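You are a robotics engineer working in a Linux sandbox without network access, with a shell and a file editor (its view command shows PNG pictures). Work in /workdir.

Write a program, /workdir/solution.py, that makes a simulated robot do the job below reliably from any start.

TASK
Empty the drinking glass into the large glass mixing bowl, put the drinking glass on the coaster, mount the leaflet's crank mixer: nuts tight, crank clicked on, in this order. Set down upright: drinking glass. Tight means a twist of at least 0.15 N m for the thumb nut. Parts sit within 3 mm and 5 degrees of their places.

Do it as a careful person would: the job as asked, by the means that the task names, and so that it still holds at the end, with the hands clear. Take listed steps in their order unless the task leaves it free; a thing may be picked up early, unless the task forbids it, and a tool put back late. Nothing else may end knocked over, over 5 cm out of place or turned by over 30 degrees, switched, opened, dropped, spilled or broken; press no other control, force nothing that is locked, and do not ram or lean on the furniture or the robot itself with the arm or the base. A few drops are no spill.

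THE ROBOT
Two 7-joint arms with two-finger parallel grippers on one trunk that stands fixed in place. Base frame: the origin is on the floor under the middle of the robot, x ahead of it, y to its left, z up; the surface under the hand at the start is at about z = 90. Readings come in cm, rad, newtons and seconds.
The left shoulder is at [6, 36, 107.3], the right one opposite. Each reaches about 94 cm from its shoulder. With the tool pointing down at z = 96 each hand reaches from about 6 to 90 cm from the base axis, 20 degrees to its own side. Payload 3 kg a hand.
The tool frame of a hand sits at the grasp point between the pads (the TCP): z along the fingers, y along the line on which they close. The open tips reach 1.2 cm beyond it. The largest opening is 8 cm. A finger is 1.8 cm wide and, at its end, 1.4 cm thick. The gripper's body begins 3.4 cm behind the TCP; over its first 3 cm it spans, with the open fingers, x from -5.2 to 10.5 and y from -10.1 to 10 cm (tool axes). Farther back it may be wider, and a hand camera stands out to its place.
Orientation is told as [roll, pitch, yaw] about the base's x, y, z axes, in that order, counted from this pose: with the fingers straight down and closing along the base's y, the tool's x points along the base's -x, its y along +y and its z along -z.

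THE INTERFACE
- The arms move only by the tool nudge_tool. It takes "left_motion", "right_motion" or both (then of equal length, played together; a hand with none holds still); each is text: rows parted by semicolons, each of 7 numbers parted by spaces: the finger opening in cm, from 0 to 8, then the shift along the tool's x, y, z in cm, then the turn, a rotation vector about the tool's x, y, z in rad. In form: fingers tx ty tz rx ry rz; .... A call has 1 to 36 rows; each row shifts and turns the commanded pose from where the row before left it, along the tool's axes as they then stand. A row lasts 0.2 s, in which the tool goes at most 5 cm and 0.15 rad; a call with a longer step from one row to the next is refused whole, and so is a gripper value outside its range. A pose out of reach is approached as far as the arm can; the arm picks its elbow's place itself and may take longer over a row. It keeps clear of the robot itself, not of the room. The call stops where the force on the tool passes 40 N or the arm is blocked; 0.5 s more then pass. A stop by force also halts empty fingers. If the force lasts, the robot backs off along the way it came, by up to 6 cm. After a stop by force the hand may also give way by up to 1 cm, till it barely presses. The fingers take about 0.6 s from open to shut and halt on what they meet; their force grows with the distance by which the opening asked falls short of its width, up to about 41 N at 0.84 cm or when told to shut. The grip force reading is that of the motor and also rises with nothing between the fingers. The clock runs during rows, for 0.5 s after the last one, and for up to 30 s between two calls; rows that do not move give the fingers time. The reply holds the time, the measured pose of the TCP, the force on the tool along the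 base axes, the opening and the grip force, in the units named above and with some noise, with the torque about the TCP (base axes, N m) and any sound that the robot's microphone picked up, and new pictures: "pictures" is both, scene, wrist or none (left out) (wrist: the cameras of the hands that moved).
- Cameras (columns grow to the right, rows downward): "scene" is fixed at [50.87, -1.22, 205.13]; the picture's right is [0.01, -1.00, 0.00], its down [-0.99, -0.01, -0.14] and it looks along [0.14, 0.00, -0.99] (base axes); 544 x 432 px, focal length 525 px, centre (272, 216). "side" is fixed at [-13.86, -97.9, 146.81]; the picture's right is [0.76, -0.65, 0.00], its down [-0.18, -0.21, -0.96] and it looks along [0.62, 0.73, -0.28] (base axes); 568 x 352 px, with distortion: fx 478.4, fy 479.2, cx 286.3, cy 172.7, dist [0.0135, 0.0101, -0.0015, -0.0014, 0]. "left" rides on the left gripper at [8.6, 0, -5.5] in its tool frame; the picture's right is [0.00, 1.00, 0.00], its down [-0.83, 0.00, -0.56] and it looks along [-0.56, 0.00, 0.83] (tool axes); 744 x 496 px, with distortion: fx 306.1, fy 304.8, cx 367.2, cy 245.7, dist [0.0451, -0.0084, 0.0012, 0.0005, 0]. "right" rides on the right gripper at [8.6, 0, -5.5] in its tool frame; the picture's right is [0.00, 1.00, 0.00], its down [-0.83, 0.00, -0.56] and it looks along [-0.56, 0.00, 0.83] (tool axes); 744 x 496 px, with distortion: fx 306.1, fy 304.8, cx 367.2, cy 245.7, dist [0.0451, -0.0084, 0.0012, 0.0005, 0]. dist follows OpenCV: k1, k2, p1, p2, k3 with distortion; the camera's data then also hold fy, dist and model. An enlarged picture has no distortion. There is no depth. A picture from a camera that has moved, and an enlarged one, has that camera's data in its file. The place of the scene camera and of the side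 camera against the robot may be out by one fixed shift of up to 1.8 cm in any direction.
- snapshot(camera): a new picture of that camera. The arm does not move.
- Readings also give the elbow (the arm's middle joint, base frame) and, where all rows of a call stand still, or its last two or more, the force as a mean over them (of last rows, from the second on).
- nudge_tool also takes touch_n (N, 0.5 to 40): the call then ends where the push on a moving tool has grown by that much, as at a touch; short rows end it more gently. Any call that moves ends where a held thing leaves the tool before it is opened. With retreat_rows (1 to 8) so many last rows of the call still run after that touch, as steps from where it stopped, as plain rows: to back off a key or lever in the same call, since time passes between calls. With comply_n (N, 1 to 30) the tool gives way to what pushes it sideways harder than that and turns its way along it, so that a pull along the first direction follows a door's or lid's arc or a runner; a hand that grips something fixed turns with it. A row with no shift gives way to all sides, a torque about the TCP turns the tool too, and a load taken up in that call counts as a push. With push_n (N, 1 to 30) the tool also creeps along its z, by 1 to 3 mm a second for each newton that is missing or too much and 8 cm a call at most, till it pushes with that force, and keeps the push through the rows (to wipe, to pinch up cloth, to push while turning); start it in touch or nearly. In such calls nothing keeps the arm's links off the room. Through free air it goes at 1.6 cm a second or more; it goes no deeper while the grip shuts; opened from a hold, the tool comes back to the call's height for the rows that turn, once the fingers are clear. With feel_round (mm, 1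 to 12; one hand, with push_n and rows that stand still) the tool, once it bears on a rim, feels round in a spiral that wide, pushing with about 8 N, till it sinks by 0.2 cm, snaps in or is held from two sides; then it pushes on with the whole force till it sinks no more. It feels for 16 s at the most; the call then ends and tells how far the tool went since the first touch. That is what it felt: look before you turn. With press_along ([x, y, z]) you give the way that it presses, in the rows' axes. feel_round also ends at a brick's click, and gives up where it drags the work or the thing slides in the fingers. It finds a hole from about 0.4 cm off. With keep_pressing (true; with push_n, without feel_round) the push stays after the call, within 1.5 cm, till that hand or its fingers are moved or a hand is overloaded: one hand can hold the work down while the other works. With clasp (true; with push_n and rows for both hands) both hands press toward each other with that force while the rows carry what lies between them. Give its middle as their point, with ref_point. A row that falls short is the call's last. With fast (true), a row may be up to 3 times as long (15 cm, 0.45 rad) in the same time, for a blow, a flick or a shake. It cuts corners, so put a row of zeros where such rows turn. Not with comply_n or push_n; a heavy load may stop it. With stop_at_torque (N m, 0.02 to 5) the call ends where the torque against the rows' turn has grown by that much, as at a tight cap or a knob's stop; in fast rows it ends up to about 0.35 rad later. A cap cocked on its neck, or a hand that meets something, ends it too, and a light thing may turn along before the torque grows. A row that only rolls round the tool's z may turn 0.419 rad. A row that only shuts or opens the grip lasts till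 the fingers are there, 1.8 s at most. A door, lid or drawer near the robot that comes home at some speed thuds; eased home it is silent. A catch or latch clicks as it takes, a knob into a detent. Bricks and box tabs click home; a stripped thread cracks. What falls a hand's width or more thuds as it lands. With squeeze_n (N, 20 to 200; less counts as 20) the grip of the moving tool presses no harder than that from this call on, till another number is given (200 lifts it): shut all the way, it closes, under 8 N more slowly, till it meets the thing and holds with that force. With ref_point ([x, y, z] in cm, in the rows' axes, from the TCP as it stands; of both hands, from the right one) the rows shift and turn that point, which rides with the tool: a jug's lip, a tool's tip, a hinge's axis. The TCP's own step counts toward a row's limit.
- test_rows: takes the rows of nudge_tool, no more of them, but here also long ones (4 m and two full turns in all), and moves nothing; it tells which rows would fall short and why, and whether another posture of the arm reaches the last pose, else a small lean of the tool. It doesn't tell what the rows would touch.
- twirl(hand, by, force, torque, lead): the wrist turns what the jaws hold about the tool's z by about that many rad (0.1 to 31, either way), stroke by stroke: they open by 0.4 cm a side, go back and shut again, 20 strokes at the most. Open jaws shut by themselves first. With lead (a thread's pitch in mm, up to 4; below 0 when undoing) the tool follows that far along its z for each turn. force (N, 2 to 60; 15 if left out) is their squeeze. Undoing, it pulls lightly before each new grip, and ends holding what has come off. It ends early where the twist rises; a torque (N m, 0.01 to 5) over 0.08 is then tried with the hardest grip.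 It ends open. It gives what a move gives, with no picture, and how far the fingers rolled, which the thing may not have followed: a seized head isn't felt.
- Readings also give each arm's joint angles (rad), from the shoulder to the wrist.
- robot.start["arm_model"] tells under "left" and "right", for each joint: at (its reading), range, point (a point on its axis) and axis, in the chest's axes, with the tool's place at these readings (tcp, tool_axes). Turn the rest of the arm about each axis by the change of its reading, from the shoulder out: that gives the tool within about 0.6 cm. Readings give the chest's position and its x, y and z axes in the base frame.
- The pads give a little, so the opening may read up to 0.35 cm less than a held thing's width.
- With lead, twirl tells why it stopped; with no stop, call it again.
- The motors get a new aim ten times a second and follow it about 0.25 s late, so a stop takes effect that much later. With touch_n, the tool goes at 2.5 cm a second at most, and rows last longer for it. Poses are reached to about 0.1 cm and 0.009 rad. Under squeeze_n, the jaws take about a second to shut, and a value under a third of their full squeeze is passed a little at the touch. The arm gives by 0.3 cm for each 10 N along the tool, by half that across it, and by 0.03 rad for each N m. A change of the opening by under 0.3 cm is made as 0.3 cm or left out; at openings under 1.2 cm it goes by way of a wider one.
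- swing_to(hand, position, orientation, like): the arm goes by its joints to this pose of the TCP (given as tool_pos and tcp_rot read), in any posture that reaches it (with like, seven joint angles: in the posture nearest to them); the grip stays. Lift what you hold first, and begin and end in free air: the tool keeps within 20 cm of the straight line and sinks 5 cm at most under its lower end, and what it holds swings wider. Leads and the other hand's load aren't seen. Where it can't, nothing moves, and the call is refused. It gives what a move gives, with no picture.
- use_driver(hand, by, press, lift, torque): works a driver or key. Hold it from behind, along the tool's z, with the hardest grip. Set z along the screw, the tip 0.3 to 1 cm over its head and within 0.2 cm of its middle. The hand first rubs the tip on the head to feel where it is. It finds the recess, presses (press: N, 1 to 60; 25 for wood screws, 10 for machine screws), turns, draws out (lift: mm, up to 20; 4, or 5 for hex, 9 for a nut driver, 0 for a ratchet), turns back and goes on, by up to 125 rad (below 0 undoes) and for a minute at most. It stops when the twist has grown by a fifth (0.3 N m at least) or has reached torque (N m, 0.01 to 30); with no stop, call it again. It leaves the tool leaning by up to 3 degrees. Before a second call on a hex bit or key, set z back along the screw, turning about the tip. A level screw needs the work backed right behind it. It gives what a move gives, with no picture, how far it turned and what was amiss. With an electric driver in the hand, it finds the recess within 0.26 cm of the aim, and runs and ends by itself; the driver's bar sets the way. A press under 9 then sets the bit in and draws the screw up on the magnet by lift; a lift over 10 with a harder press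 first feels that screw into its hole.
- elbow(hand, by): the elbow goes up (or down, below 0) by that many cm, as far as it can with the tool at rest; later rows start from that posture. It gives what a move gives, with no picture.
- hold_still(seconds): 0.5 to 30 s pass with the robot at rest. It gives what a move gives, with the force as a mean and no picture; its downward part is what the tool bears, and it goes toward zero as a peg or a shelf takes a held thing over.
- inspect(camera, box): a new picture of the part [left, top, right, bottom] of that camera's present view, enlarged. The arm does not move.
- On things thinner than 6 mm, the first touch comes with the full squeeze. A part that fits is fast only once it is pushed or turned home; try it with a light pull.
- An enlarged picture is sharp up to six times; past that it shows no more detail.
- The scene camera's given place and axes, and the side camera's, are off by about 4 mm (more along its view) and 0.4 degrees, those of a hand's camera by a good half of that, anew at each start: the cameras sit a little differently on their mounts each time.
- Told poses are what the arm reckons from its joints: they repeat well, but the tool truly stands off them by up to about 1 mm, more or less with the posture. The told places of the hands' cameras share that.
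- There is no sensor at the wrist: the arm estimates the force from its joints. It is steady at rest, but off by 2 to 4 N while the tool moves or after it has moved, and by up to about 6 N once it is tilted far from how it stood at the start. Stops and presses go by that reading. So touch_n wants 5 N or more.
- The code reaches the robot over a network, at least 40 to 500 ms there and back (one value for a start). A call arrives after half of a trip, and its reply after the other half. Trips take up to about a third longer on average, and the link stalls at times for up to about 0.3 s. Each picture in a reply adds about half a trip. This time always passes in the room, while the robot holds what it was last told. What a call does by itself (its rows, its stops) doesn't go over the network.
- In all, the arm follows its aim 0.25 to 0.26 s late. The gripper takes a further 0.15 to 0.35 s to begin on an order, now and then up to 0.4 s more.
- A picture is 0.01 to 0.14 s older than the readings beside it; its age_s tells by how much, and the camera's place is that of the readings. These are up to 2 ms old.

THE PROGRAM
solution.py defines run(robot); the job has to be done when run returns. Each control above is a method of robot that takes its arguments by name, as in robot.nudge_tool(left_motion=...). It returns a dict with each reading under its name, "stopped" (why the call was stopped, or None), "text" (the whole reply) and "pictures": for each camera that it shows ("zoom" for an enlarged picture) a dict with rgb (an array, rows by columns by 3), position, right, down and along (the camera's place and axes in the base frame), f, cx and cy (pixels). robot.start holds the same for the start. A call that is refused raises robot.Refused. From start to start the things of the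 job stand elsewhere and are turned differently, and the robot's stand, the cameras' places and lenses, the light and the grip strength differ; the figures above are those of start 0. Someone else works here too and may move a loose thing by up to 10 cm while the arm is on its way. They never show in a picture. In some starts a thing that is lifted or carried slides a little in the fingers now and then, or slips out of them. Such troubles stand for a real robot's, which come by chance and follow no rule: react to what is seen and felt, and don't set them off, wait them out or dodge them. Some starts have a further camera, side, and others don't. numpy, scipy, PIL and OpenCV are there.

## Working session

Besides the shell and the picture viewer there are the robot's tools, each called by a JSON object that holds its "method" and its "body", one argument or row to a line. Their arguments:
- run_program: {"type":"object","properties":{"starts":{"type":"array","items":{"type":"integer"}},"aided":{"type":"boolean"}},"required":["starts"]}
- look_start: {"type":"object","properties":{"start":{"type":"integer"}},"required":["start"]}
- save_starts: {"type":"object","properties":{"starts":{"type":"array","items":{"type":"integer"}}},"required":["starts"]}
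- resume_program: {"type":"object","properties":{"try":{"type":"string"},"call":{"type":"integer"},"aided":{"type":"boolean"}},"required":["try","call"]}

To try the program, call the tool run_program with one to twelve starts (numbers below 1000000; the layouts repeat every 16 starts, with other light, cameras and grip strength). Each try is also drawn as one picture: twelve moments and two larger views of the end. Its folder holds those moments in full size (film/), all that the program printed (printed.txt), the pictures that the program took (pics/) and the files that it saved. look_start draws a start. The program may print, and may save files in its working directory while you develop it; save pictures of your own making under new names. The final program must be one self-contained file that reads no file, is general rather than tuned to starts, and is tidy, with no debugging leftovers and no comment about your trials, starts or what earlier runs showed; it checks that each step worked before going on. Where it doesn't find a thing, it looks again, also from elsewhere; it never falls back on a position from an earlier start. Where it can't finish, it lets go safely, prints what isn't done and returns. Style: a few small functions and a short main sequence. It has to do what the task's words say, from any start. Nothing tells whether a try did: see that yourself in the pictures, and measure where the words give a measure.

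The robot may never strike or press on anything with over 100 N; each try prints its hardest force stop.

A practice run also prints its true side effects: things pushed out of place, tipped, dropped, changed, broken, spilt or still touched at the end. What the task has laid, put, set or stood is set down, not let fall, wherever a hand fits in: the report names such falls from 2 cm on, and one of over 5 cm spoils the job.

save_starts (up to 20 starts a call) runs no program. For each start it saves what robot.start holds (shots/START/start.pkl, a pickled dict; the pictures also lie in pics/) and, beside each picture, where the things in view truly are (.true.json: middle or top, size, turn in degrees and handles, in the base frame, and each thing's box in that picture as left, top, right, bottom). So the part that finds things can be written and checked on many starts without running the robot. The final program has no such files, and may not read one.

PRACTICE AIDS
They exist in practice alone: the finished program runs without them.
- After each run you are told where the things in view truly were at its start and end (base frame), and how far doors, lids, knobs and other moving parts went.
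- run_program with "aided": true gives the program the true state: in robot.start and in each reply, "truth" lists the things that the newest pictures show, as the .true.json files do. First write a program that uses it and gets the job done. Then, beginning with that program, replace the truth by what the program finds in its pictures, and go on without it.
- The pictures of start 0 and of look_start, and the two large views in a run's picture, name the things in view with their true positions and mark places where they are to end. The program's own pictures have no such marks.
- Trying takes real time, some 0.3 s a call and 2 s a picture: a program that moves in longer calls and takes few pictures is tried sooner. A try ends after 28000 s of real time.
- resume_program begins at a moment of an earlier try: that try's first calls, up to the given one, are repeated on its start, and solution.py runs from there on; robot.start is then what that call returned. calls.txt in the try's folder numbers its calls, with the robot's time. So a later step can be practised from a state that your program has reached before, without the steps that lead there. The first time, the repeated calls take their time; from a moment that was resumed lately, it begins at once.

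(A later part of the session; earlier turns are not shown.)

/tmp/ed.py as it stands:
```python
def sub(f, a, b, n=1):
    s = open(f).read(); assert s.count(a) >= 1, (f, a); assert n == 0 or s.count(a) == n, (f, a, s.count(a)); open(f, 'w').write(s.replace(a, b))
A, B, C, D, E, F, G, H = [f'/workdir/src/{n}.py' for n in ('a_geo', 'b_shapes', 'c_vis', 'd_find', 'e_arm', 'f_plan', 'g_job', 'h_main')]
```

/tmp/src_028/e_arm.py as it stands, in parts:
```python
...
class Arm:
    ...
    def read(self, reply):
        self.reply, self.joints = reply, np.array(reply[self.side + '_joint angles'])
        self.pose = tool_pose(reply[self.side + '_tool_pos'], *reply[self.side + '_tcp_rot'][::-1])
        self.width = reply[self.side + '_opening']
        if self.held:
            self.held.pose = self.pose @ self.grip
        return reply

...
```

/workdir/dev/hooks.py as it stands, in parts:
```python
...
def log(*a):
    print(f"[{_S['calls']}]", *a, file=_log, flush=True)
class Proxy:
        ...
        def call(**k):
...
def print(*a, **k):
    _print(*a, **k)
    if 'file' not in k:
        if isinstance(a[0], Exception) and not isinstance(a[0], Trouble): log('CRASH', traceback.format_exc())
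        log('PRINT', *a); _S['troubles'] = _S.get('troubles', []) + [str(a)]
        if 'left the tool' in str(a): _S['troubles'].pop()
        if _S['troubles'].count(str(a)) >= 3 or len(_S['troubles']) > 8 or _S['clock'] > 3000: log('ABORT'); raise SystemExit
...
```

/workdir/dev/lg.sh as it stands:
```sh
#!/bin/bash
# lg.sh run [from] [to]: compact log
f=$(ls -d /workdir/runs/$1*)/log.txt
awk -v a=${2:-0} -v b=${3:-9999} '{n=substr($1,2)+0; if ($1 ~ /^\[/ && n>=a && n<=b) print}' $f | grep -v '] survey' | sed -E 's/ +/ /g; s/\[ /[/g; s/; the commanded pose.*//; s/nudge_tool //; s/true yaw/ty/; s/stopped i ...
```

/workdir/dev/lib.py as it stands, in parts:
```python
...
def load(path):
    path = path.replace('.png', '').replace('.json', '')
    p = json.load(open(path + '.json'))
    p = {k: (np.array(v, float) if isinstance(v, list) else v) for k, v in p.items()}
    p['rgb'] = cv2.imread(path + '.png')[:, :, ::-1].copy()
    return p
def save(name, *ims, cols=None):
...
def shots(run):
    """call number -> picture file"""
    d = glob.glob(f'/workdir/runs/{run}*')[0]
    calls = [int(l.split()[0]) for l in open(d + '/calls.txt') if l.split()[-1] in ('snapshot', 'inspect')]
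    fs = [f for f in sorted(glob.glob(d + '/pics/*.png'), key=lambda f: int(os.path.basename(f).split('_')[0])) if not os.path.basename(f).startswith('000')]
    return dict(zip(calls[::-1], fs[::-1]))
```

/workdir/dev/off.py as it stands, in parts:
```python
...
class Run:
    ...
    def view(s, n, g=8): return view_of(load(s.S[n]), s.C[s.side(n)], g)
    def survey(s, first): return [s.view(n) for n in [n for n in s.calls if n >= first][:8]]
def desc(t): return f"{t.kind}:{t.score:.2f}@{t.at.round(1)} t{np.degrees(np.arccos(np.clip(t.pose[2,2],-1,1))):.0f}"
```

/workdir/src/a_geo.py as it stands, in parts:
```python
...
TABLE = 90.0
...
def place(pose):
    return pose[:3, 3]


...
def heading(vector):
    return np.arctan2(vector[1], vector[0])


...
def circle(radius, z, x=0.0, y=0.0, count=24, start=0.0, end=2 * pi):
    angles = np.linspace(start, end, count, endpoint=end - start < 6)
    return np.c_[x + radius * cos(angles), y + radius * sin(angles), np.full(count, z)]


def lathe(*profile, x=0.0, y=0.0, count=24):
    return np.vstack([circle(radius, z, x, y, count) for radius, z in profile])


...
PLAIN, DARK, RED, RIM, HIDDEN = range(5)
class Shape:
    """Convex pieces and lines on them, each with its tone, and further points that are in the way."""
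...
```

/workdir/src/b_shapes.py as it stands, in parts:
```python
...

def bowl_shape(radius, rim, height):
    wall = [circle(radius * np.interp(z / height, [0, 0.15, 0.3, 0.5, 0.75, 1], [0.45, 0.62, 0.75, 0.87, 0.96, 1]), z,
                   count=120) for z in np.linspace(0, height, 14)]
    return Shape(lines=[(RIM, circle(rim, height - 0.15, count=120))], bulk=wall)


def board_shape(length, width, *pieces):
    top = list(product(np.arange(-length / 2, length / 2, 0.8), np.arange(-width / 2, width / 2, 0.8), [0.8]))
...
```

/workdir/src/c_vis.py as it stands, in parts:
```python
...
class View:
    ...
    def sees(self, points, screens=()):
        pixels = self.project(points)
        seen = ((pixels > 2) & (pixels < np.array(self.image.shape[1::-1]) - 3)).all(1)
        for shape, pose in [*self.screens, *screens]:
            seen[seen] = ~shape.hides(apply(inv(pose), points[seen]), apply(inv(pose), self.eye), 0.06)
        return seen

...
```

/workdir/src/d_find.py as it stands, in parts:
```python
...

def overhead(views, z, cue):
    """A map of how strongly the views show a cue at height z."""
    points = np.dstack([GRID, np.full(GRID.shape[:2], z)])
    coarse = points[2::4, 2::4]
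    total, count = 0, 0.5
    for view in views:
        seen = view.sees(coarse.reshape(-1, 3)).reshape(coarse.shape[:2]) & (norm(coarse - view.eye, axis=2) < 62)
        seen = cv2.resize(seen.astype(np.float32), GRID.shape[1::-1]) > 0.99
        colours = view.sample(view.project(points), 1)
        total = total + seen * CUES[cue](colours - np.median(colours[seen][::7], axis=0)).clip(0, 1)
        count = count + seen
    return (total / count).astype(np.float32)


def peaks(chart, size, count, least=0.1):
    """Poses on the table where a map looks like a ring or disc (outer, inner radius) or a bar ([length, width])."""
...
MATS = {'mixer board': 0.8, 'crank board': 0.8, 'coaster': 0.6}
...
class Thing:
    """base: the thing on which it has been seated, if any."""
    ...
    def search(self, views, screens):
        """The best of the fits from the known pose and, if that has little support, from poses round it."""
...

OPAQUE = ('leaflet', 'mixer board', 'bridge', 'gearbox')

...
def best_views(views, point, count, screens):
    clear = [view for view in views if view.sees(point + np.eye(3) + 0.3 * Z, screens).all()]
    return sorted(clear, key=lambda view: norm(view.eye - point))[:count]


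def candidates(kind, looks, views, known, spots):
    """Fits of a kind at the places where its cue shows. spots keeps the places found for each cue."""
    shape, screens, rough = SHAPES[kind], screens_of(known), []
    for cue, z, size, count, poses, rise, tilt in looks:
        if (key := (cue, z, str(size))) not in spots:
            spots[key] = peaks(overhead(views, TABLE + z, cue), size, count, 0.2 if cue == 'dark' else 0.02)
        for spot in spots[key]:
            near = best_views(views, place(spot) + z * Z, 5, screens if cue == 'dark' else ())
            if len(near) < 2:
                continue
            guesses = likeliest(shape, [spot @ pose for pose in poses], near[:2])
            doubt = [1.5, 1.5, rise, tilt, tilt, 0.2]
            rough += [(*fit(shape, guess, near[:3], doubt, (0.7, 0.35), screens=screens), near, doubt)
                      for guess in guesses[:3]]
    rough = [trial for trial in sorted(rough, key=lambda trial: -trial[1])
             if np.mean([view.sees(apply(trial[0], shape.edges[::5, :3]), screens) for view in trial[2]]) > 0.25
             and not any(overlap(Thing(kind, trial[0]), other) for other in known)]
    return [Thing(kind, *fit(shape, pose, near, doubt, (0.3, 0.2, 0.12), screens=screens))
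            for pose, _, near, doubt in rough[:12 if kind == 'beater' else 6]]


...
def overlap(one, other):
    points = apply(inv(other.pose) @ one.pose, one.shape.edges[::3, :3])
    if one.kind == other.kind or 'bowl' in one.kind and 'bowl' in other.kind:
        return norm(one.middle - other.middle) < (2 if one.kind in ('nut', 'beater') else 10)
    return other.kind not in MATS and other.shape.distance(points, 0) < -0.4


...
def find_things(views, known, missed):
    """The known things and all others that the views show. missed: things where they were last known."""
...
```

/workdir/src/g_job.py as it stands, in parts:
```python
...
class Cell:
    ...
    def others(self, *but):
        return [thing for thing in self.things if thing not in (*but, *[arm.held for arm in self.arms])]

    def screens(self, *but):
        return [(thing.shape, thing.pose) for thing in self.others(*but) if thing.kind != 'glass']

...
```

{"method": "run_program", "body": {
  "starts": [60,61,62,63,64,65],
  "aided": true
}}

```text
start 60: the program ran to its end; ended at 219 s after 151 calls; force stops 0; side effects: none; picture: runs/029_start60/film.png
truly, at the start (base frame, cm): drinking glass middle [69.5, -13.2, 95.4], turned 164.0 degrees; large glass mixing bowl middle [65.0, 5.0, 95.2], turned -90.0 degrees; coaster top [69.0, -29.1, 90.5], turned -107.0 degrees; mixer bridge middle [59.0, 36.5, 93.3], turned 0.0 degrees; beater middle [68.9, 24.8, 97.4], turned -90.0 degrees; beater middle [75.7, 24.8, 97.4], turned -90.0 degrees; gearbox middle [56.0, 22.7, 93.1], turned -162.0 degrees; thumb nut middle [48.7, -16.0, 91.6], turned -90.0 degrees; thumb nut middle [47.4, -24.4, 91.6], turned 55.0 degrees; crank middle [54.7, -20.6, 92.0], turned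 174.0 degrees; mixer board middle [62.5, 31.0, 95.6], turned -90.0 degrees
truly, at the end (base frame, cm): drinking glass middle [69.5, -13.2, 95.4], turned 164.0 degrees; large glass mixing bowl middle [65.0, 5.0, 95.2], turned -90.0 degrees; coaster top [69.0, -29.1, 90.5], turned -107.0 degrees; mixer bridge middle [60.4, 22.6, 93.9], turned -27.0 degrees; beater middle [68.9, 24.8, 97.4], turned -90.0 degrees; beater middle [75.7, 24.8, 97.4], turned -90.0 degrees; gearbox middle [56.0, 22.7, 93.1], turned -161.0 degrees; thumb nut middle [48.7, -16.0, 91.6], turned -90.0 degrees; thumb nut middle [47.4, -24.4, 91.6], turned 55.0 degrees; crank middle [54.7, -20.6, 92.0], turned 174.0 degrees; mixer leaflet middle [94.9, 5.9, 103.3], turned -92.0 degrees; mixer board middle [62.5, 31.0, 95.6], turned -90.0 degrees; glass flour bowl middle [59.0, -41.5, 94.5], turned -70.0 degrees; crank board middle [52.2, -19.5, 90.8], turned -90.0 degrees
truly, parts that move: kitchen scale tare button slides from 0 (shut) to 2 (open) mm: -0 at the start, -0 to -0 on the way, -0 at the end
the left arm fell short: the held thing left the tool
the bridge is not to be seen
the bridge is not to be seen
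the bridge is not to be seen

start 61: the program ran to its end; ended at 235 s after 151 calls; force stops 0; side effects: none; picture: runs/029_start61/film.png
truly, at the start (base frame, cm): drinking glass middle [70.7, -19.3, 95.4], turned -91.0 degrees; large glass mixing bowl middle [50.3, 0.1, 95.2], turned -86.0 degrees; coaster top [70.4, -31.5, 90.5], turned -117.0 degrees; mixer bridge middle [51.9, 23.6, 92.9], turned 11.0 degrees; beater middle [74.3, 17.8, 92.4], turned -159.0 degrees; beater middle [69.5, 33.0, 92.4], turned 114.0 degrees; gearbox middle [72.1, -2.7, 92.3], turned -54.0 degrees; thumb nut middle [49.8, -19.9, 91.6], turned -91.0 degrees; thumb nut middle [49.7, -26.9, 91.6], turned -91.0 degrees; crank middle [56.2, -23.5, 93.1], turned -91.0 degrees; crank board middle [53.2, -23.4, 90.8], turned -91.0 degrees; glass flour bowl middle [59.0, -46.5, 94.5], turned -70.0 degrees; coaster middle [70.4, -31.5, 90.3], turned -117.0 degrees
truly, at the end (base frame, cm): drinking glass middle [70.7, -19.3, 95.4], turned -91.0 degrees; large glass mixing bowl middle [50.3, 0.1, 95.2], turned -86.0 degrees; coaster top [70.4, -31.5, 90.5], turned -117.0 degrees; mixer bridge middle [46.8, 17.6, 98.5], turned 90.0 degrees; beater middle [74.4, 17.8, 92.4], turned -159.0 degrees; beater middle [69.5, 33.0, 92.4], turned 114.0 degrees; gearbox middle [72.1, -2.7, 92.3], turned -54.0 degrees; thumb nut middle [49.8, -19.9, 91.6], turned -91.0 degrees; thumb nut middle [49.7, -26.9, 91.6], turned -91.0 degrees; crank middle [56.2, -23.5, 93.1], turned -91.0 degrees; crank board middle [53.2, -23.4, 90.8], turned -91.0 degrees; mixer board middle [62.5, 26.0, 95.6], turned -90.0 degrees; glass flour bowl middle [59.0, -46.5, 94.5], turned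 -70.0 degrees; coaster middle [70.4, -31.5, 90.3], turned -117.0 degrees; mixer leaflet middle [95.7, 3.9, 103.3], turned -82.0 degrees
truly, parts that move: kitchen scale tare button slides from 0 (shut) to 2 (open) mm: -0 at the start, -0 to -0 on the way, -0 at the end
the left arm fell short: the held thing left the tool
the bridge is not to be seen
the bridge is not to be seen
the bridge is not to be seen

start 62: the program ran to its end; ended at 229 s after 151 calls; force stops 0; side effects: none; picture: runs/029_start62/film.png
truly, at the start (base frame, cm): drinking glass middle [76.9, -12.6, 95.4], turned -94.0 degrees; large glass mixing bowl middle [65.0, 5.0, 95.2], turned -90.0 degrees; coaster top [75.5, -24.5, 90.5], turned -106.0 degrees; mixer bridge middle [59.0, 36.5, 93.3], turned 0.0 degrees; beater middle [68.9, 24.8, 97.4], turned -90.0 degrees; beater middle [75.7, 24.8, 97.4], turned -90.0 degrees; gearbox middle [55.9, 26.0, 93.1], turned 0.0 degrees; thumb nut middle [49.9, -17.6, 91.6], turned 10.0 degrees; thumb nut middle [56.4, -21.3, 91.6], turned -24.0 degrees; crank middle [57.1, -14.6, 91.9], turned -163.0 degrees; crank board middle [53.5, -19.4, 90.8], turned -89.0 degrees; glass flour bowl middle [59.0, -41.5, 94.5], turned -70.0 degrees
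truly, at the end (base frame, cm): drinking glass middle [76.9, -12.6, 95.4], turned -94.0 degrees; large glass mixing bowl middle [65.0, 5.0, 95.2], turned -90.0 degrees; coaster top [75.5, -24.5, 90.5], turned -106.0 degrees; mixer bridge middle [63.5, 8.9, 98.9], turned -70.0 degrees; beater middle [68.9, 24.8, 97.4], turned -90.0 degrees; beater middle [75.7, 24.8, 97.4], turned -90.0 degrees; gearbox middle [55.9, 26.0, 93.1], turned 0.0 degrees; thumb nut middle [49.9, -17.6, 91.6], turned 10.0 degrees; thumb nut middle [56.4, -21.3, 91.6], turned -24.0 degrees; crank middle [57.1, -14.6, 91.9], turned -163.0 degrees; mixer board middle [62.5, 31.0, 95.6], turned -90.0 degrees; mixer leaflet middle [96.6, 5.5, 103.3], turned -101.0 degrees; glass flour bowl middle [59.0, -41.5, 94.5], turned -70.0 degrees; crank board middle [53.5, -19.4, 90.8], turned -89.0 degrees; coaster middle [75.5, -24.5, 90.3], turned -106.0 degrees
truly, parts that move: kitchen scale tare button slides from 0 (shut) to 2 (open) mm: -0 at the start, -0 to -0 on the way, -0 at the end
the left arm fell short: the held thing left the tool
the bridge is not to be seen
the bridge is not to be seen
the bridge is not to be seen

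start 63: the program ran to its end; ended at 442 s after 242 calls; force stops 0; side effects: none; picture: runs/029_start63/film.png
truly, at the start (base frame, cm): drinking glass middle [68.5, -18.2, 95.4], turned -86.0 degrees; large glass mixing bowl middle [65.0, 0.0, 95.2], turned -90.0 degrees; coaster top [70.0, -33.0, 90.5], turned -64.0 degrees; mixer bridge middle [59.0, 31.5, 93.3], turned 0.0 degrees; beater middle [79.1, 28.9, 92.0], turned 47.0 degrees; beater middle [46.9, 9.9, 91.6], turned -40.0 degrees; gearbox middle [55.9, 21.0, 93.1], turned 0.0 degrees; thumb nut middle [48.1, -21.0, 91.6], turned -86.0 degrees; thumb nut middle [50.8, -25.1, 91.6], turned 110.0 degrees; crank middle [54.9, -24.0, 93.1], turned -86.0 degrees; glass flour bowl middle [59.0, -46.5, 94.5], turned -70.0 degrees; mixer board middle [62.5, 26.0, 95.6], turned -90.0 degrees; balloon whisk middle [62.8, 42.5, 92.2], turned 4.0 degrees; coaster middle [70.0, -33.0, 90.3], turned -64.0 degrees; crank board middle [51.9, -24.2, 90.8], turned -86.0 degrees
truly, at the end (base frame, cm): drinking glass middle [68.5, -18.2, 95.4], turned -86.0 degrees; large glass mixing bowl middle [65.0, 0.0, 95.2], turned -90.0 degrees; coaster top [70.0, -33.0, 90.5], turned -64.0 degrees; mixer bridge middle [65.0, 0.1, 101.7], turned 90.0 degrees; beater middle [58.2, 14.9, 92.0], turned -123.0 degrees; beater middle [58.9, 7.1, 91.6], turned -55.0 degrees; gearbox middle [55.9, 21.0, 93.1], turned 0.0 degrees; thumb nut middle [48.1, -21.0, 91.6], turned -86.0 degrees; thumb nut middle [50.8, -25.1, 91.6], turned 110.0 degrees; crank middle [54.9, -24.0, 93.1], turned -86.0 degrees; mixer board middle [62.5, 26.0, 95.6], turned -90.0 degrees; crank board middle [51.9, -24.2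, 90.8], turned -86.0 degrees; balloon whisk middle [62.8, 42.5, 92.2], turned 4.0 degrees; mixer leaflet middle [92.0, 3.0, 103.3], turned -90.0 degrees; glass flour bowl middle [59.0, -46.5, 94.5], turned -70.0 degrees; coaster middle [70.0, -33.0, 90.3], turned -64.0 degrees
truly, parts that move: kitchen scale tare button slides from 0 (shut) to 2 (open) mm: -0 at the start, -0 to -0 on the way, -0 at the end
the left arm fell short: the held thing left the tool
the left arm fell short: the held thing left the tool
the beater is not where it was
the beater is not where it was
the beater is not where it was

start 64: the program ran to its end; ended at 786 s after 451 calls; force stops 0; side effects: none; picture: runs/029_start64/film.png
truly, at the start (base frame, cm): drinking glass middle [75.4, -22.1, 95.4], turned -91.0 degrees; large glass mixing bowl middle [75.0, -5.0, 95.2], turned -90.0 degrees; coaster top [82.5, -35.5, 90.5], turned -105.0 degrees; mixer bridge middle [69.0, 26.5, 93.3], turned 0.0 degrees; beater middle [74.0, 8.8, 92.0], turned 107.0 degrees; beater middle [88.8, 24.3, 92.0], turned -138.0 degrees; gearbox middle [60.6, 17.1, 93.1], turned 169.0 degrees; thumb nut middle [59.1, -25.4, 91.6], turned -87.0 degrees; thumb nut middle [61.1, -30.3, 91.6], turned 165.0 degrees; crank middle [66.2, -25.8, 92.0], turned -70.0 degrees; crank board middle [62.8, -28.7, 90.8], turned -87.0 degrees; glass flour bowl middle [69.0, -51.5, 94.5], turned -70.0 degrees
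truly, at the end (base frame, cm): drinking glass middle [75.4, -22.1, 95.4], turned -91.0 degrees; large glass mixing bowl middle [75.0, -5.0, 95.2], turned -90.0 degrees; coaster top [82.5, -35.5, 90.5], turned -105.0 degrees; mixer bridge middle [74.8, -5.1, 101.6], turned -90.0 degrees; beater middle [73.1, 3.7, 91.6], turned -79.0 degrees; beater middle [88.9, 24.3, 92.0], turned -138.0 degrees; gearbox middle [74.8, -4.9, 104.3], turned -90.0 degrees; thumb nut middle [74.8, 3.1, 103.8], turned -85.0 degrees; thumb nut middle [74.8, -13.3, 103.8], turned 165.0 degrees; crank middle [74.7, -7.8, 107.7], turned -91.0 degrees
truly, parts that move: kitchen scale tare button slides from 0 (shut) to 2 (open) mm: -0 at the start, -0 to -0 on the way, -0 at the end
the left arm fell short: the held thing left the tool
the left arm fell short: stopped in row 4 (left hand): the held thing left the tool; the commanded pose is now the measured one
the right arm fell short: the held thing left the tool
the right arm fell short: the held thing left the tool
the right arm fell short: the held thing left the tool

start 65: the program ran to its end; ended at 608 s after 369 calls; force stops 0; side effects: none; picture: runs/029_start65/film.png
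truly, at the start (base frame, cm): drinking glass middle [66.4, -2.8, 95.4], turned -90.0 degrees; large glass mixing bowl middle [59.0, 15.2, 95.2], turned -92.0 degrees; coaster top [69.9, -18.4, 90.5], turned -117.0 degrees; mixer bridge middle [59.0, 46.5, 93.3], turned 0.0 degrees; beater middle [79.4, 28.6, 91.6], turned 146.0 degrees; beater middle [75.3, 45.1, 92.4], turned -179.0 degrees; gearbox middle [55.9, 36.0, 93.1], turned 0.0 degrees; thumb nut middle [49.0, -5.7, 91.6], turned -87.0 degrees; thumb nut middle [51.1, -10.6, 91.6], turned -1.0 degrees; crank middle [55.7, -8.9, 93.1], turned -87.0 degrees; crank board middle [52.7, -9.0, 90.8], turned -87.0 degrees; glass flour bowl middle [59.0, -31.5, 94.5], turned -70.0 degrees; coaster middle [69.9, -18.4, 90.3], turned -117.0 degrees
truly, at the end (base frame, cm): drinking glass middle [66.4, -2.8, 95.4], turned -90.0 degrees; large glass mixing bowl middle [59.0, 15.2, 95.2], turned -92.0 degrees; coaster top [69.9, -18.4, 90.5], turned -117.0 degrees; mixer bridge middle [59.2, 15.1, 101.6], turned 90.0 degrees; beater middle [79.4, 28.6, 91.6], turned 146.0 degrees; beater middle [75.3, 45.1, 92.5], turned -179.0 degrees; gearbox middle [59.3, 15.1, 104.3], turned -90.0 degrees; thumb nut middle [55.6, 4.8, 91.4], turned -127.0 degrees; thumb nut middle [59.1, 6.9, 103.8], turned 0.0 degrees; crank middle [55.7, -8.9, 93.1], turned -87.0 degrees; crank board middle [52.7, -9.0, 90.8], turned -87.0 degrees; balloon whisk middle [62.8, 57.5, 92.2], turned 4.0 degrees; glass flour bowl middle [59.0, -31.5, 94.5], turned -70.0 degrees; coaster middle [69.9, -18.4, 90.3], turned -117.0 degrees; mixer board middle [62.5, 41.0, 95.6], turned -90.0 degrees
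the left arm fell short: the held thing left the tool
the right arm fell short: the held thing left the tool
the nut cannot be taken as planned
the left arm fell short: the held thing left the tool
the nut is not to be seen
the nut is not to be seen
the nut is not to be seen
```

```bash
cd /workdir; cat dev/mont.py | head -40; cat dev/off.py; for s in 60 61 62 63 65; do echo == $s; grep -E "INJECT|PRINT|VARIANT" runs/029_start$s/log.txt | cut -c1-150; done; ls runs/029_start60/film
```

```text
import sys
sys.path.insert(0, '/workdir/dev')
from lib import *
# mont.py cols scale run/n[mhfr][:c] ... : overlays (or raw pictures) of these calls
cols, k = int(sys.argv[1]), float(sys.argv[2]); ims = []
for a in sys.argv[3:]:
    if '/' in a: run, a = a.split('/'); d = glob.glob(f'/workdir/runs/{run}')[0]
    a, *crop = a.split(':')
    if a[-1] == 'r': fs = [shots(run)[int(a[:-1])]]
    else: fs = sorted(glob.glob(f'{d}/ov_{int(a.rstrip("mhf")):03d}_{a[-1] if a[-1] in "mhf" else ""}*.jpg'))
    im = cv2.imread(fs[0])
    if crop: im = cv2.resize(im[200:448, 186:558], None, fx=2, fy=2, interpolation=cv2.INTER_CUBIC)
    cv2.putText(im, run[-2:] + '/' + a, (8, 480), 0, .8, (0, 255, 255), 2)
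    ims.append(cv2.resize(im, (int(744 * k), int(496 * k)), interpolation=cv2.INTER_AREA))
while len(ims) % cols: ims.append(ims[0] * 0)
cv2.imwrite('/workdir/pics/m.png', np.vstack([np.hstack(ims[i:i + cols]) for i in range(0, len(ims), cols)]))
"""Offline views of a run's pictures."""
from lib import *
class Run:
    def __init__(s, run):
        s.S = shots(run); s.calls = sorted(s.S); side = lambda n: 'left' if 'left' in os.path.basename(s.S[n]) else 'right'; s.side = side
        s.C = {sd: calib([load(s.S[n]) for n in s.calls[:8] if side(n) == sd])[0] for sd in ('left', 'right')}
    def view(s, n, g=8): return view_of(load(s.S[n]), s.C[s.side(n)], g)
    def survey(s, first): return [s.view(n) for n in [n for n in s.calls if n >= first][:8]]
def desc(t): return f"{t.kind}:{t.score:.2f}@{t.at.round(1)} t{np.degrees(np.arccos(np.clip(t.pose[2,2],-1,1))):.0f}"
== 60
[0] VARIANT [2, 3, 4, 6] {'bridge': 2, 'beater': 3, 'gearbox': 2}
[50] INJECT bridge at [ 61.72  23.02 106.85]
[51] PRINT the left arm fell short: the held thing left the tool
[85] PRINT the bridge is not to be seen
[118] PRINT the bridge is not to be seen
[151] PRINT the bridge is not to be seen
== 61
[0] VARIANT [2, 3, 4, 6] {'bridge': 2, 'beater': 3, 'gearbox': 2}
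[50] INJECT bridge at [ 47.5   13.89 105.07]
[51] PRINT the left arm fell short: the held thing left the tool
[85] PRINT the bridge is not to be seen
[118] PRINT the bridge is not to be seen
[151] PRINT the bridge is not to be seen
== 62
[0] VARIANT [2, 3, 4, 6] {'bridge': 2, 'beater': 3, 'gearbox': 2}
[50] INJECT bridge at [ 64.13  13.07 106.79]
[51] PRINT the left arm fell short: the held thing left the tool
[85] PRINT the bridge is not to be seen
[118] PRINT the bridge is not to be seen
[151] PRINT the bridge is not to be seen
== 63
[0] VARIANT [2, 3, 4, 6] {'bridge': 2, 'beater': 3, 'gearbox': 2}
[76] INJECT beater at [ 48.59  10.27 109.05]
[77] PRINT the left arm fell short: the held thing left the tool
[130] INJECT beater at [ 63.63  19.13 108.15]
[131] PRINT the left arm fell short: the held thing left the tool
[164] PRINT the beater is not where it was
[202] PRINT the beater is not where it was
[242] PRINT the beater is not where it was
== 65
[0] VARIANT [2, 6, 7, 9, 12] {'nut': 4, 'crank': 2, 'gearbox': 1}
[78] INJECT gearbox at [ 56.4   32.98 107.57]
[79] PRINT the left arm fell short: the held thing left the tool
[153] INJECT nut at [ 50.34  -3.86 109.76]
[154] PRINT the right arm fell short: the held thing left the tool
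[235] PRINT the nut cannot be taken as planned
[282] INJECT nut at [ 50.22  -1.36 109.97]
[283] PRINT the left arm fell short: the held thing left the tool
[311] PRINT the nut is not to be seen
[340] PRINT the nut is not to be seen
[369] PRINT the nut is not to be seen
00_0s.png
01_11s.png
02_53s.png
03_67s.png
04_80s.png
05_92s.png
06_110s.png
07_129s.png
08_144s.png
09_167s.png
10_197s.png
11_219s.png
```

```bash
cd /workdir; export OMP_NUM_THREADS=1; python - <<'E'
import sys; sys.path.insert(0, 'dev')
from lib import *
ims = []
for run, pick in (('029_start60', (0, 1, 3)), ('029_start61', (0, 2, 3)), ('029_start62', (0, 2, 3))):
    S = shots(run); calls = [n for n in sorted(S) if n > 51][:8]
    for i in pick:
        im = load(S[calls[i]])['rgb']; cv2.putText(im, f'{run[-2:]}/{calls[i]}', (8, 480), 0, .8, (255, 255, 0), 2); ims.append(cv2.resize(im, None, fx=.7, fy=.7, interpolation=cv2.INTER_AREA))
save('m', *ims, cols=3)
E
```

```text
(no output)
```

View /workdir/pics/m.png

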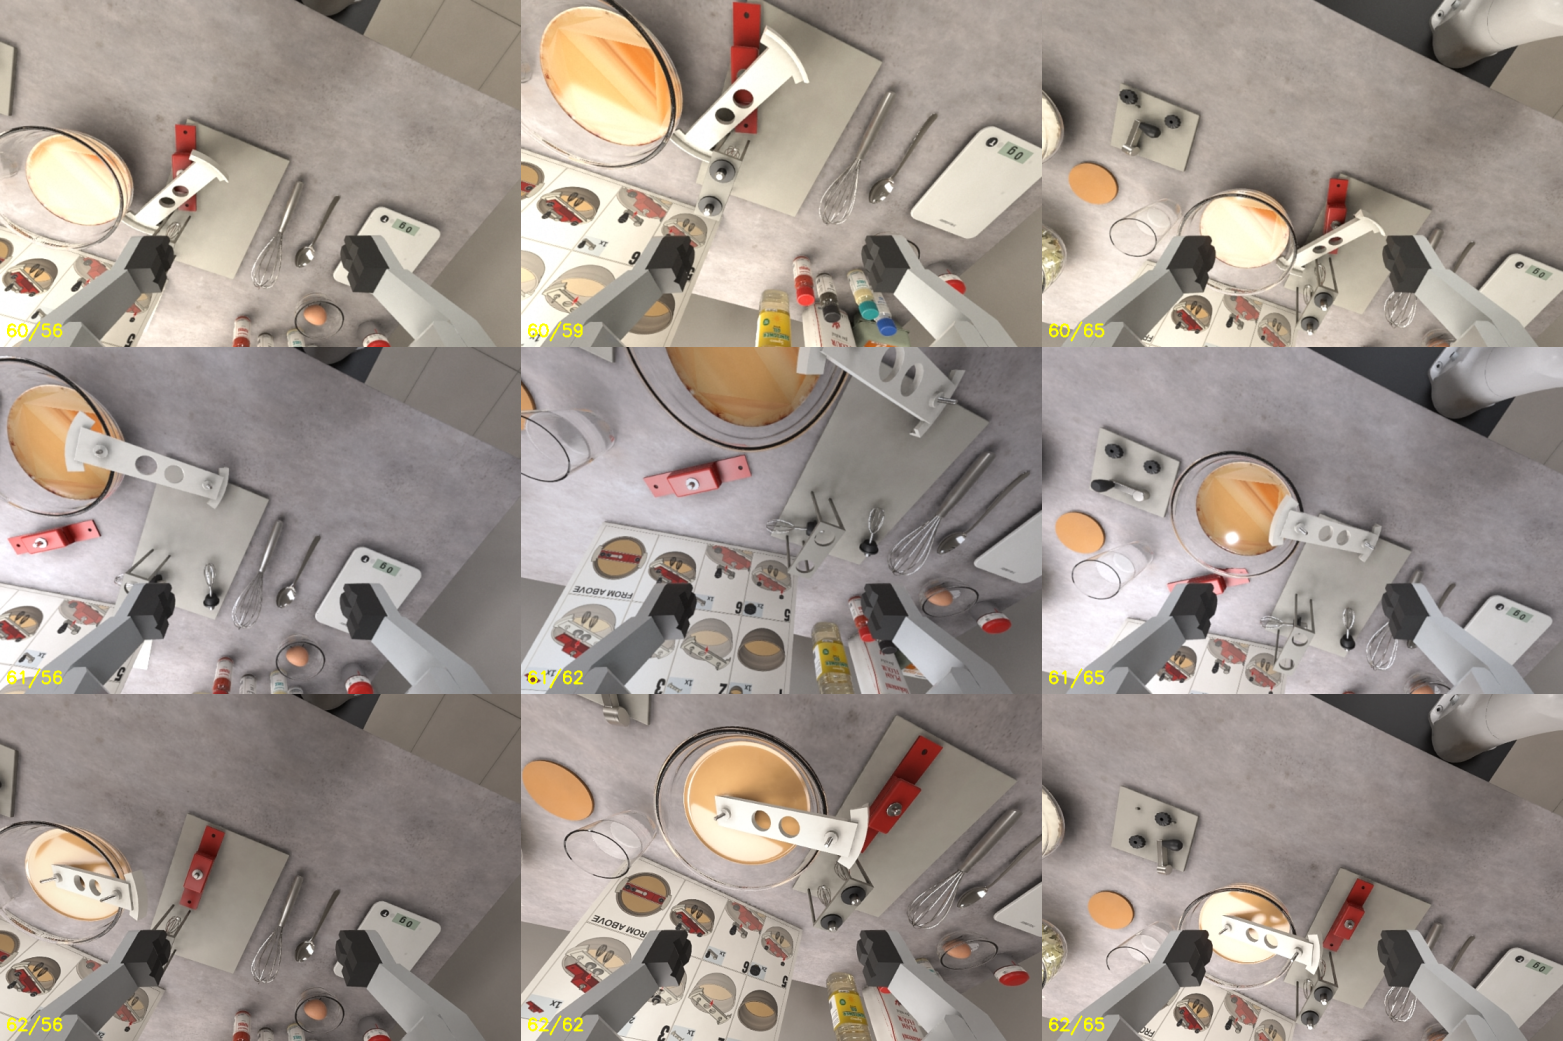

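```bash
cd /workdir; python - <<'E'
import glob, re, os
tot = 0
for d in sorted(glob.glob('runs/0[12]*')):
    if d.split('/')[1][:3] in ('028', '029') or not os.path.exists(d + '/log.txt'): continue
    L = open(d + '/log.txt').read().split('\n'); ev = []; kind = None
    for l in L:
        m = re.search(r'approach (\w+) (\w+) w ([\d.]+)', l)
        if m: kind = m.group(1) + m.group(3)
        if 'nudge_tool' in l and 'left the tool' in l and 'INJECT' not in ''.join(L):
            ev.append((kind, re.search(r'\[[-\d., ]+\]', l[6:]).group(0), 'touch' in l))
    n = sum('closed' in l for l in L)
    if n >= 5 or ev: tot += 1; print(d[5:], n, ev or '')
E
cat dev/seq.py | head -30; for s in 41 43 45 46 47 48 49 50 51 52; do echo $s $(cat runs/028_start$s/printed.txt | cut -c1-90 | tr '\n' '|' | cut -c1-400); done
```

```text
016_start2 0 [('beater2.8', '[44.01, 34.11, 128.01]', False)]
019_start0 16 
019_start2 13 
019_start5 20 
019_start9 9 
021_start18 15 [('beater1.8', '[85.08, 24.55, 96.32]', False), ('gearbox1', '[58.69, 13.2, 100.87]', False)]
021_start23 12 
021_start25 3 [('beater3.7', '[82.08, 33.96, 99.94]', False)]
021_start26 3 [('bridge4.8', '[64.0, 36.44, 105.38]', False)]
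022_start16 14 [('beater3.7', '[69.36, 13.46, 100.88]', False)]
022_start17 14 
022_start19 17 [('beater1.8', '[61.07, -1.76, 110.24]', False), ('gearbox4', '[66.0, 26.09, 108.29]', False)]
022_start20 12 
022_start21 17 
022_start22 14 
022_start25 12 
022_start26 15 [('beater1.4', '[40.21, 4.69, 108.44]', False), ('beater1.4', '[41.95, 13.33, 111.92]', False)]
024_start24 13 [('crank2.2', '[42.06, 7.91, 98.5]', False)]
024_start27 15 [('crank2.35', '[45.48, 14.05, 100.29]', False)]
024_start29 11 
024_start30 13 
024_start31 14 
024_start42 15 
027_start33 14 
027_start34 13 
027_start35 14 
027_start36 12 
027_start37 14 
027_start38 15 [('gearbox4', '[60.51, 8.94, 108.24]', False)]
027_start39 12 
027_start40 12 
"""seq.py run : the calls in short, with the tool's place at each snapshot."""
import sys
sys.path.insert(0, '/workdir/dev')
from lib import *
run = sys.argv[1]; a, b = (int(v) for v in (sys.argv[2:] + ['0', '9999'][len(sys.argv) - 2:]))
d = glob.glob(f'/workdir/runs/{run}*')[0]; S = shots(run); out = []
for l in open(d + '/calls.txt'):
    n, t, _, name = l.split()[:4]; n = int(n)
    if not a <= n <= b: continue
    if name == 'snapshot':
        j = json.load(open(S[n].replace('.png', '.json'))); T = View({**j, 'rgb': np.zeros((2, 2, 3))}).camera @ inv(CAM)
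        out.append(f"\n{n} {t}s {'L' if 'left' in S[n] else 'R'} {place(T).round(0)} z{T[:3,2].round(1)} ")
    else: out.append({'nudge_tool': '.', 'test_rows': '', 'hold_still': ' HOLD ', 'swing_to': 's'}.get(name, name))
print(''.join(out))
41 the left arm fell short: stopped in row 1 (left hand): the held thing left the tool; the c|the bridge is not to be seen|the bridge is not to be seen|the bridge is not to be seen|the bridge is not to be seen|the bridge is not to be seen|the bridge is not to be seen|the bridge is not to be seen|the bridge is not to be seen|the bridge is not to be seen|Not done: set the bridge on the bowl; hang the f
43
45 the left arm fell short: stopped in row 10 (left hand): the held thing left the tool; the |
46 there is no way to carry the nut on|
47 the beater is not where it was|the beater is not to be seen|
48 the right arm fell short: stopped in row 9 (right hand): the held thing left the tool; the|the nut does not come into line|the nut does not go home|the hand does not get round the nut|no hand can get at the nut|no hand can get at the nut|no hand can get at the nut|no hand can get at the nut|no hand can get at the nut|no hand can get at the nut|Not done: put the second nut on; tighten it; set the m
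49 there is no way to lift the beater|
50 the fingers have no good hold on the beater|the beater is not to be seen|the beater is not where it was|the right arm fell short: stopped in row 4 (right hand): the held thing left the tool; the|the right arm fell short: stopped in row 1 (right hand): the held thing left the tool; the|
51 the left arm fell short: stopped in row 12 (left hand): the held thing left the tool; the |the beater is not where it was|the right arm fell short: stopped in row 5 (right hand): the held thing left the tool; the|the beater is not where it was|the right arm fell short: stopped in row 8 (right hand): the held thing left the tool; the|the beater is not to be seen|the beater is not to be seen|the bea
52 the beater is not where it was|the nut does not go home|
```

```bash
cd /workdir; export OMP_NUM_THREADS=1; W=210 dev/lg.sh 029_start63 125 245 | head -50; grep survey runs/029_start63/log.txt | sed -E 's/.*(glass:[^]]*\])//' | cut -c1-200; python - <<'E'
import sys; sys.path.insert(0, 'dev')
from lib import *
ims = []
for run, first, pick in (('029_start63', 131, (2, 3, 7)), ('029_start65', 283, (2, 3, 7))):
    S = shots(run); calls = [n for n in sorted(S) if n > first][:8]
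    for i in pick:
        im = load(S[calls[i]])['rgb']; cv2.putText(im, f'{run[-2:]}/{calls[i]}', (8, 480), 0, .8, (255, 255, 0), 2); ims.append(cv2.resize(im, None, fx=.8, fy=.8, interpolation=cv2.INTER_AREA))
import glob
for f in sorted(glob.glob('runs/029_start63/ov_*fail*'))[:3]: ims.append(cv2.resize(cv2.imread(f)[:, :, ::-1], None, fx=.8, fy=.8, interpolation=cv2.INTER_AREA))
save('m', *ims, cols=3)
E
```

```text
[125] held beater [0.68, 0.68, 0.68] 0.68 slid 0.01 w 2.64 at [79.11 29.16 98.59] yaw 133.1 tilt 93.3 ERR [0.01 0.16 -0.11] ty 46.0 tilt 93
[130] left {} [61.91, 22.64, 108.26] F [0.3, -0.9, -1.1] op 5.13 ['heard: thud']
[130] INJECT beater at [63.63 19.13 108.15]
[131] TROUBLE in go the left arm fell short: the held thing left the tool [0.68, 0.68, 0.68]
[131] PRINT the left arm fell short: the held thing left the tool
[131] LETGO
[161] planned in 10 s
[161] approach beater left w 3.7 use 1 [55.1 5.63 92.17] lean 42 yaw 179 [-2.21 4.48 0.1 ]
[164] TROUBLE in measure the beater is not where it was [0.25, 0.22, 0.25, 0.24, 0.23, 0.22, 0.22, 0.21, 0.21]
[164] PRINT the beater is not where it was
[164] LETGO
[182] swing left
[196] planned in 5 s
[196] approach beater left w 1.4 use 1 [53.55 4.79 92.47] lean 46 yaw -168 [-2.69 6.46 0.1 ]
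[199] meas beater [0.31, 0.16, 0.22, 0.23, 0.28, 0.3, 0.28, 0.29, 0.24] n1 moved 0.29 at [58.82 7.11 91.67] yaw -157.6 tilt 86.7 ERR [-0.08 0.01 0.07] ty -55.0 tilt 86
[202] TROUBLE in measure the beater is not where it was [0.25, 0.18, 0.23, 0.24, 0.22, 0.23, 0.2, 0.2, 0.21]
[202] PRINT the beater is not where it was
[202] LETGO
[236] planned in 1 s
[236] approach beater left w 1.8 use 1 [54.91 7.03 93.72] lean 35 yaw 135 None
[239] meas beater [0.28, 0.26, 0.24, 0.26, 0.25, 0.26, 0.21, 0.28, 0.2] n1 moved 0.45 at [58.09 8.39 92. ] yaw 43.3 tilt 91.5 ERR [-0.81 1.29 0.4 ] ty -55.0 tilt 86
[242] TROUBLE in measure the beater is not where it was [0.26, 0.26, 0.26, 0.25, 0.23, 0.25, 0.2, 0.23, 0.21]
[242] PRINT the beater is not where it was
[242] ABORT
[242] end clock 442.1 real 472
 nut:0.71@[ 48. -21.] nut:0.71@[ 51. -25.] crank:0.51@[ 55. -21.] beater:0.45@[82. 26.] beater:0.42@[45.  7.]
 nut:0.71@[ 48. -21.] nut:0.71@[ 51. -25.] crank:0.51@[ 55. -21.] beater:0.45@[82. 26.] beater:0.42@[55.  8.]
 nut:0.71@[ 48. -21.] nut:0.71@[ 51. -25.] crank:0.51@[ 55. -21.] beater:0.27@[55.  6.]
 nut:0.71@[ 48. -21.] nut:0.71@[ 51. -25.] crank:0.52@[ 55. -21.] beater:0.35@[56.  6.]
 nut:0.71@[ 48. -21.] nut:0.71@[ 51. -25.] crank:0.52@[ 55. -21.] beater:0.27@[55.  6.]
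```

View /workdir/pics/m.png

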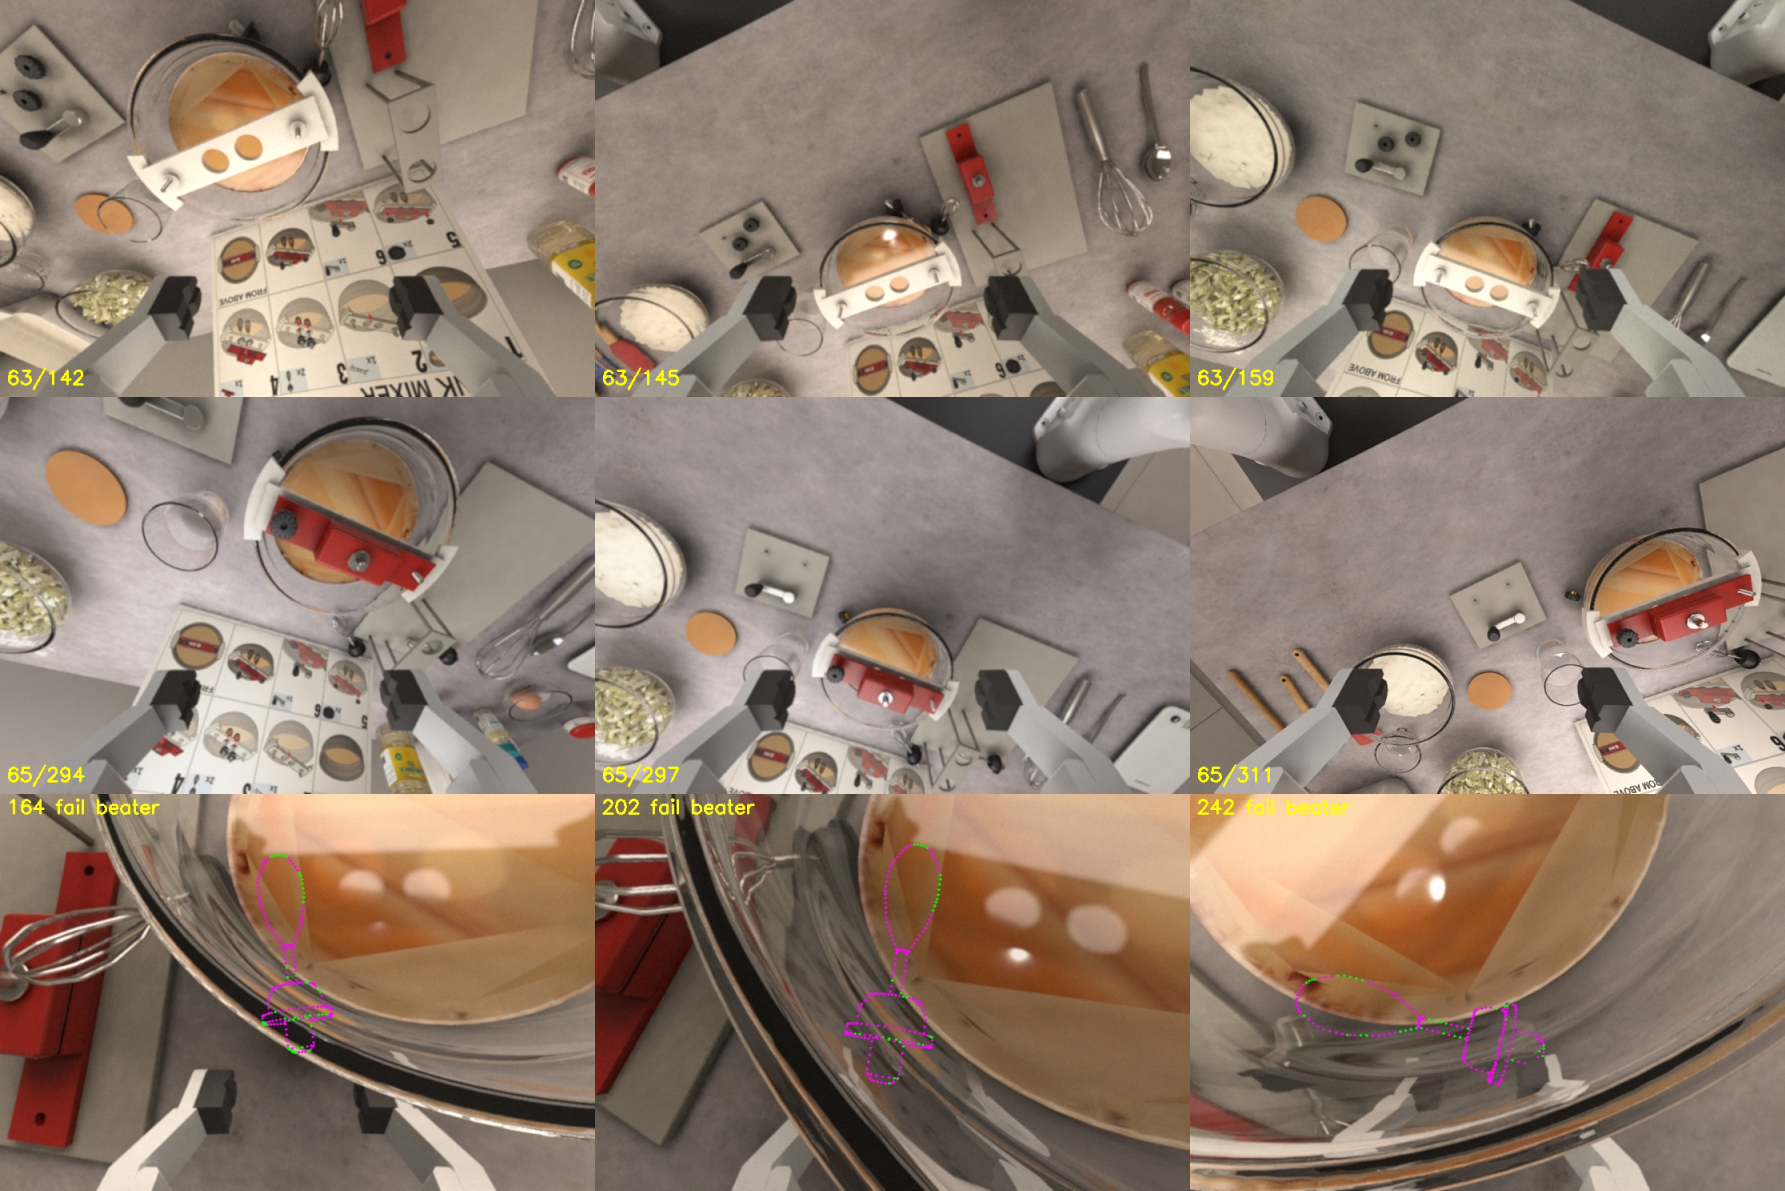

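```bash
cd /workdir; export OMP_NUM_THREADS=1; cp -r src /tmp/src_029; python - <<'E'
exec(open('/tmp/ed.py').read())
sub(B, '''def bowl_shape(radius, rim, height):
    wall = [circle(radius * np.interp(z / height, [0, 0.15, 0.3, 0.5, 0.75, 1], [0.45, 0.62, 0.75, 0.87, 0.96, 1]), z,
                   count=120) for z in np.linspace(0, height, 14)]
    return Shape(lines=[(RIM, circle(rim, height - 0.15, count=120))], bulk=wall)
''', '''def bowl_shape(radius, rim, height):
    def wall(levels, count):
        shares = np.interp(levels, [0, 0.15, 0.3, 0.5, 0.75, 1], [0.45, 0.62, 0.75, 0.87, 0.96, 1])
        return lathe(*zip(radius * shares, height * np.array(levels)), count=count)
    return Shape([(HIDDEN, wall([0, 0.3, 0.6, 0.87], 20))], [(RIM, circle(rim, height - 0.15, count=120))],
                 [wall(np.linspace(0, 1, 14), 120)], spacing=4)
''')
sub(D, "OPAQUE = ('leaflet', 'mixer board', 'bridge', 'gearbox')", "OPAQUE = ('bowl', 'leaflet', 'mixer board', 'bridge', 'gearbox')")
sub(D, "def overhead(views, z, cue):", "def overhead(views, z, cue, screens=()):")
sub(D, "seen = view.sees(coarse.reshape(-1, 3)).reshape", "seen = view.sees(coarse.reshape(-1, 3), screens).reshape")
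sub(D, """        if (key := (cue, z, str(size))) not in spots:
            spots[key] = peaks(overhead(views, TABLE + z, cue), size, count, 0.2 if cue == 'dark' else 0.02)
        for spot in spots[key]:
            near = best_views(views, place(spot) + z * Z, 5, screens if cue == 'dark' else ())
""", """        hiding, least = (screens, 0.2) if cue == 'dark' else ((), 0.02)
        if (key := (cue, z, str(size))) not in spots:
            spots[key] = peaks(overhead(views, TABLE + z, cue, hiding), size, count, least)
        for spot in spots[key]:
            near = best_views(views, place(spot) + z * Z, 5, hiding)
""")
sub(D, "    return other.kind not in MATS and other.shape", "    return other.kind not in (*MATS, 'bowl') and other.shape")
sub(G, "for thing in self.others(*but) if thing.kind != 'glass']", "for thing in self.others(*but) if thing.kind not in ('glass', 'side bowl')]")
E
cat > dev/refind.py <<'E'
"""refind.py run step first kinds... : seeks these kinds anew in the survey that begins at a call."""
import sys; sys.path.insert(0, '/workdir/dev')
from off import *
def things_of(run, step):
    d = glob.glob(f'/workdir/runs/{run}*')[0]; st = pickle.load(open(f'{d}/state_{step:02d}.pkl', 'rb'))
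    th = [Thing(t['kind'], t['pose'], t['score']) for t in st['things']]
    for t, s in zip(th, st['things']): t.base = None if s['base'] is None else th[s['base']]
    return th
def first_things(R): return find_things(R.survey(0), [], [])
if __name__ == '__main__':
    run, step = sys.argv[1], int(sys.argv[2]); R = Run(run); th = things_of(run, step) or first_things(R)
    for first in eval(sys.argv[3]):
        lost = [t for t in th if t.kind in sys.argv[4:] and not t.base]; known = [t for t in th if t not in lost]; t0 = time.time()
        print(first, [desc(t) + ' y%.0f' % np.degrees(heading(t.pose[:3, 2 if t.kind == 'beater' else 0])) for t in find_things(R.survey(first), known, lost)[len(known):]], '%.0fs' % (time.time() - t0), flush=True)
E
grep "====" runs/029_start6[35]/log.txt; python dev/refind.py 029_start63 1 "(132,166,204)" beater & python dev/refind.py 029_start65 3 "(284,312,341)" nut; wait
```

```text
runs/029_start63/log.txt:[0] ==== step 0 mount bridge clock 0 real 0
runs/029_start63/log.txt:[60] ==== step 1 mount beater clock 109.9 real 205
runs/029_start65/log.txt:[0] ==== step 0 mount bridge clock 0 real 0
runs/029_start65/log.txt:[62] ==== step 1 mount gearbox clock 117.1 real 202
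runs/029_start65/log.txt:[137] ==== step 2 mount nut clock 262.3 real 339
runs/029_start65/log.txt:[229] ==== step 3 mount nut 2 clock 397.7 real 421
132 ['beater:0.37@[55.5  5.8 92.5] t82 y-155', 'beater:0.25@[61.   9.7 91.9] t86 y157'] 9s
166 ['beater:0.38@[55.5  5.8 91.9] t86 y-155', 'beater:0.27@[62.2 10.3 92. ] t86 y65'] 11s
204 ['beater:0.37@[55.5  5.6 92.2] t84 y-154', 'beater:0.27@[62.3 12.5 92.5] t82 y150'] 12sTraceback (most recent call last):
  File "/workdir/dev/refind.py", line 11, in <module>
    run, step = sys.argv[1], int(sys.argv[2]); R = Run(run); th = things_of(run, step) or first_things(R)
                                                                  ~~~~~~~~~^^^^^^^^^^^
  File "/workdir/dev/refind.py", line 5, in things_of
    d = glob.glob(f'/workdir/runs/{run}*')[0]; st = pickle.load(open(f'{d}/state_{step:02d}.pkl', 'rb'))
                                                    ~~~~~~~~~~~^^^^^^^^^^^^^^^^^^^^^^^^^^^^^^^^^^^^^^^^^
EOFError: Ran out of input
```

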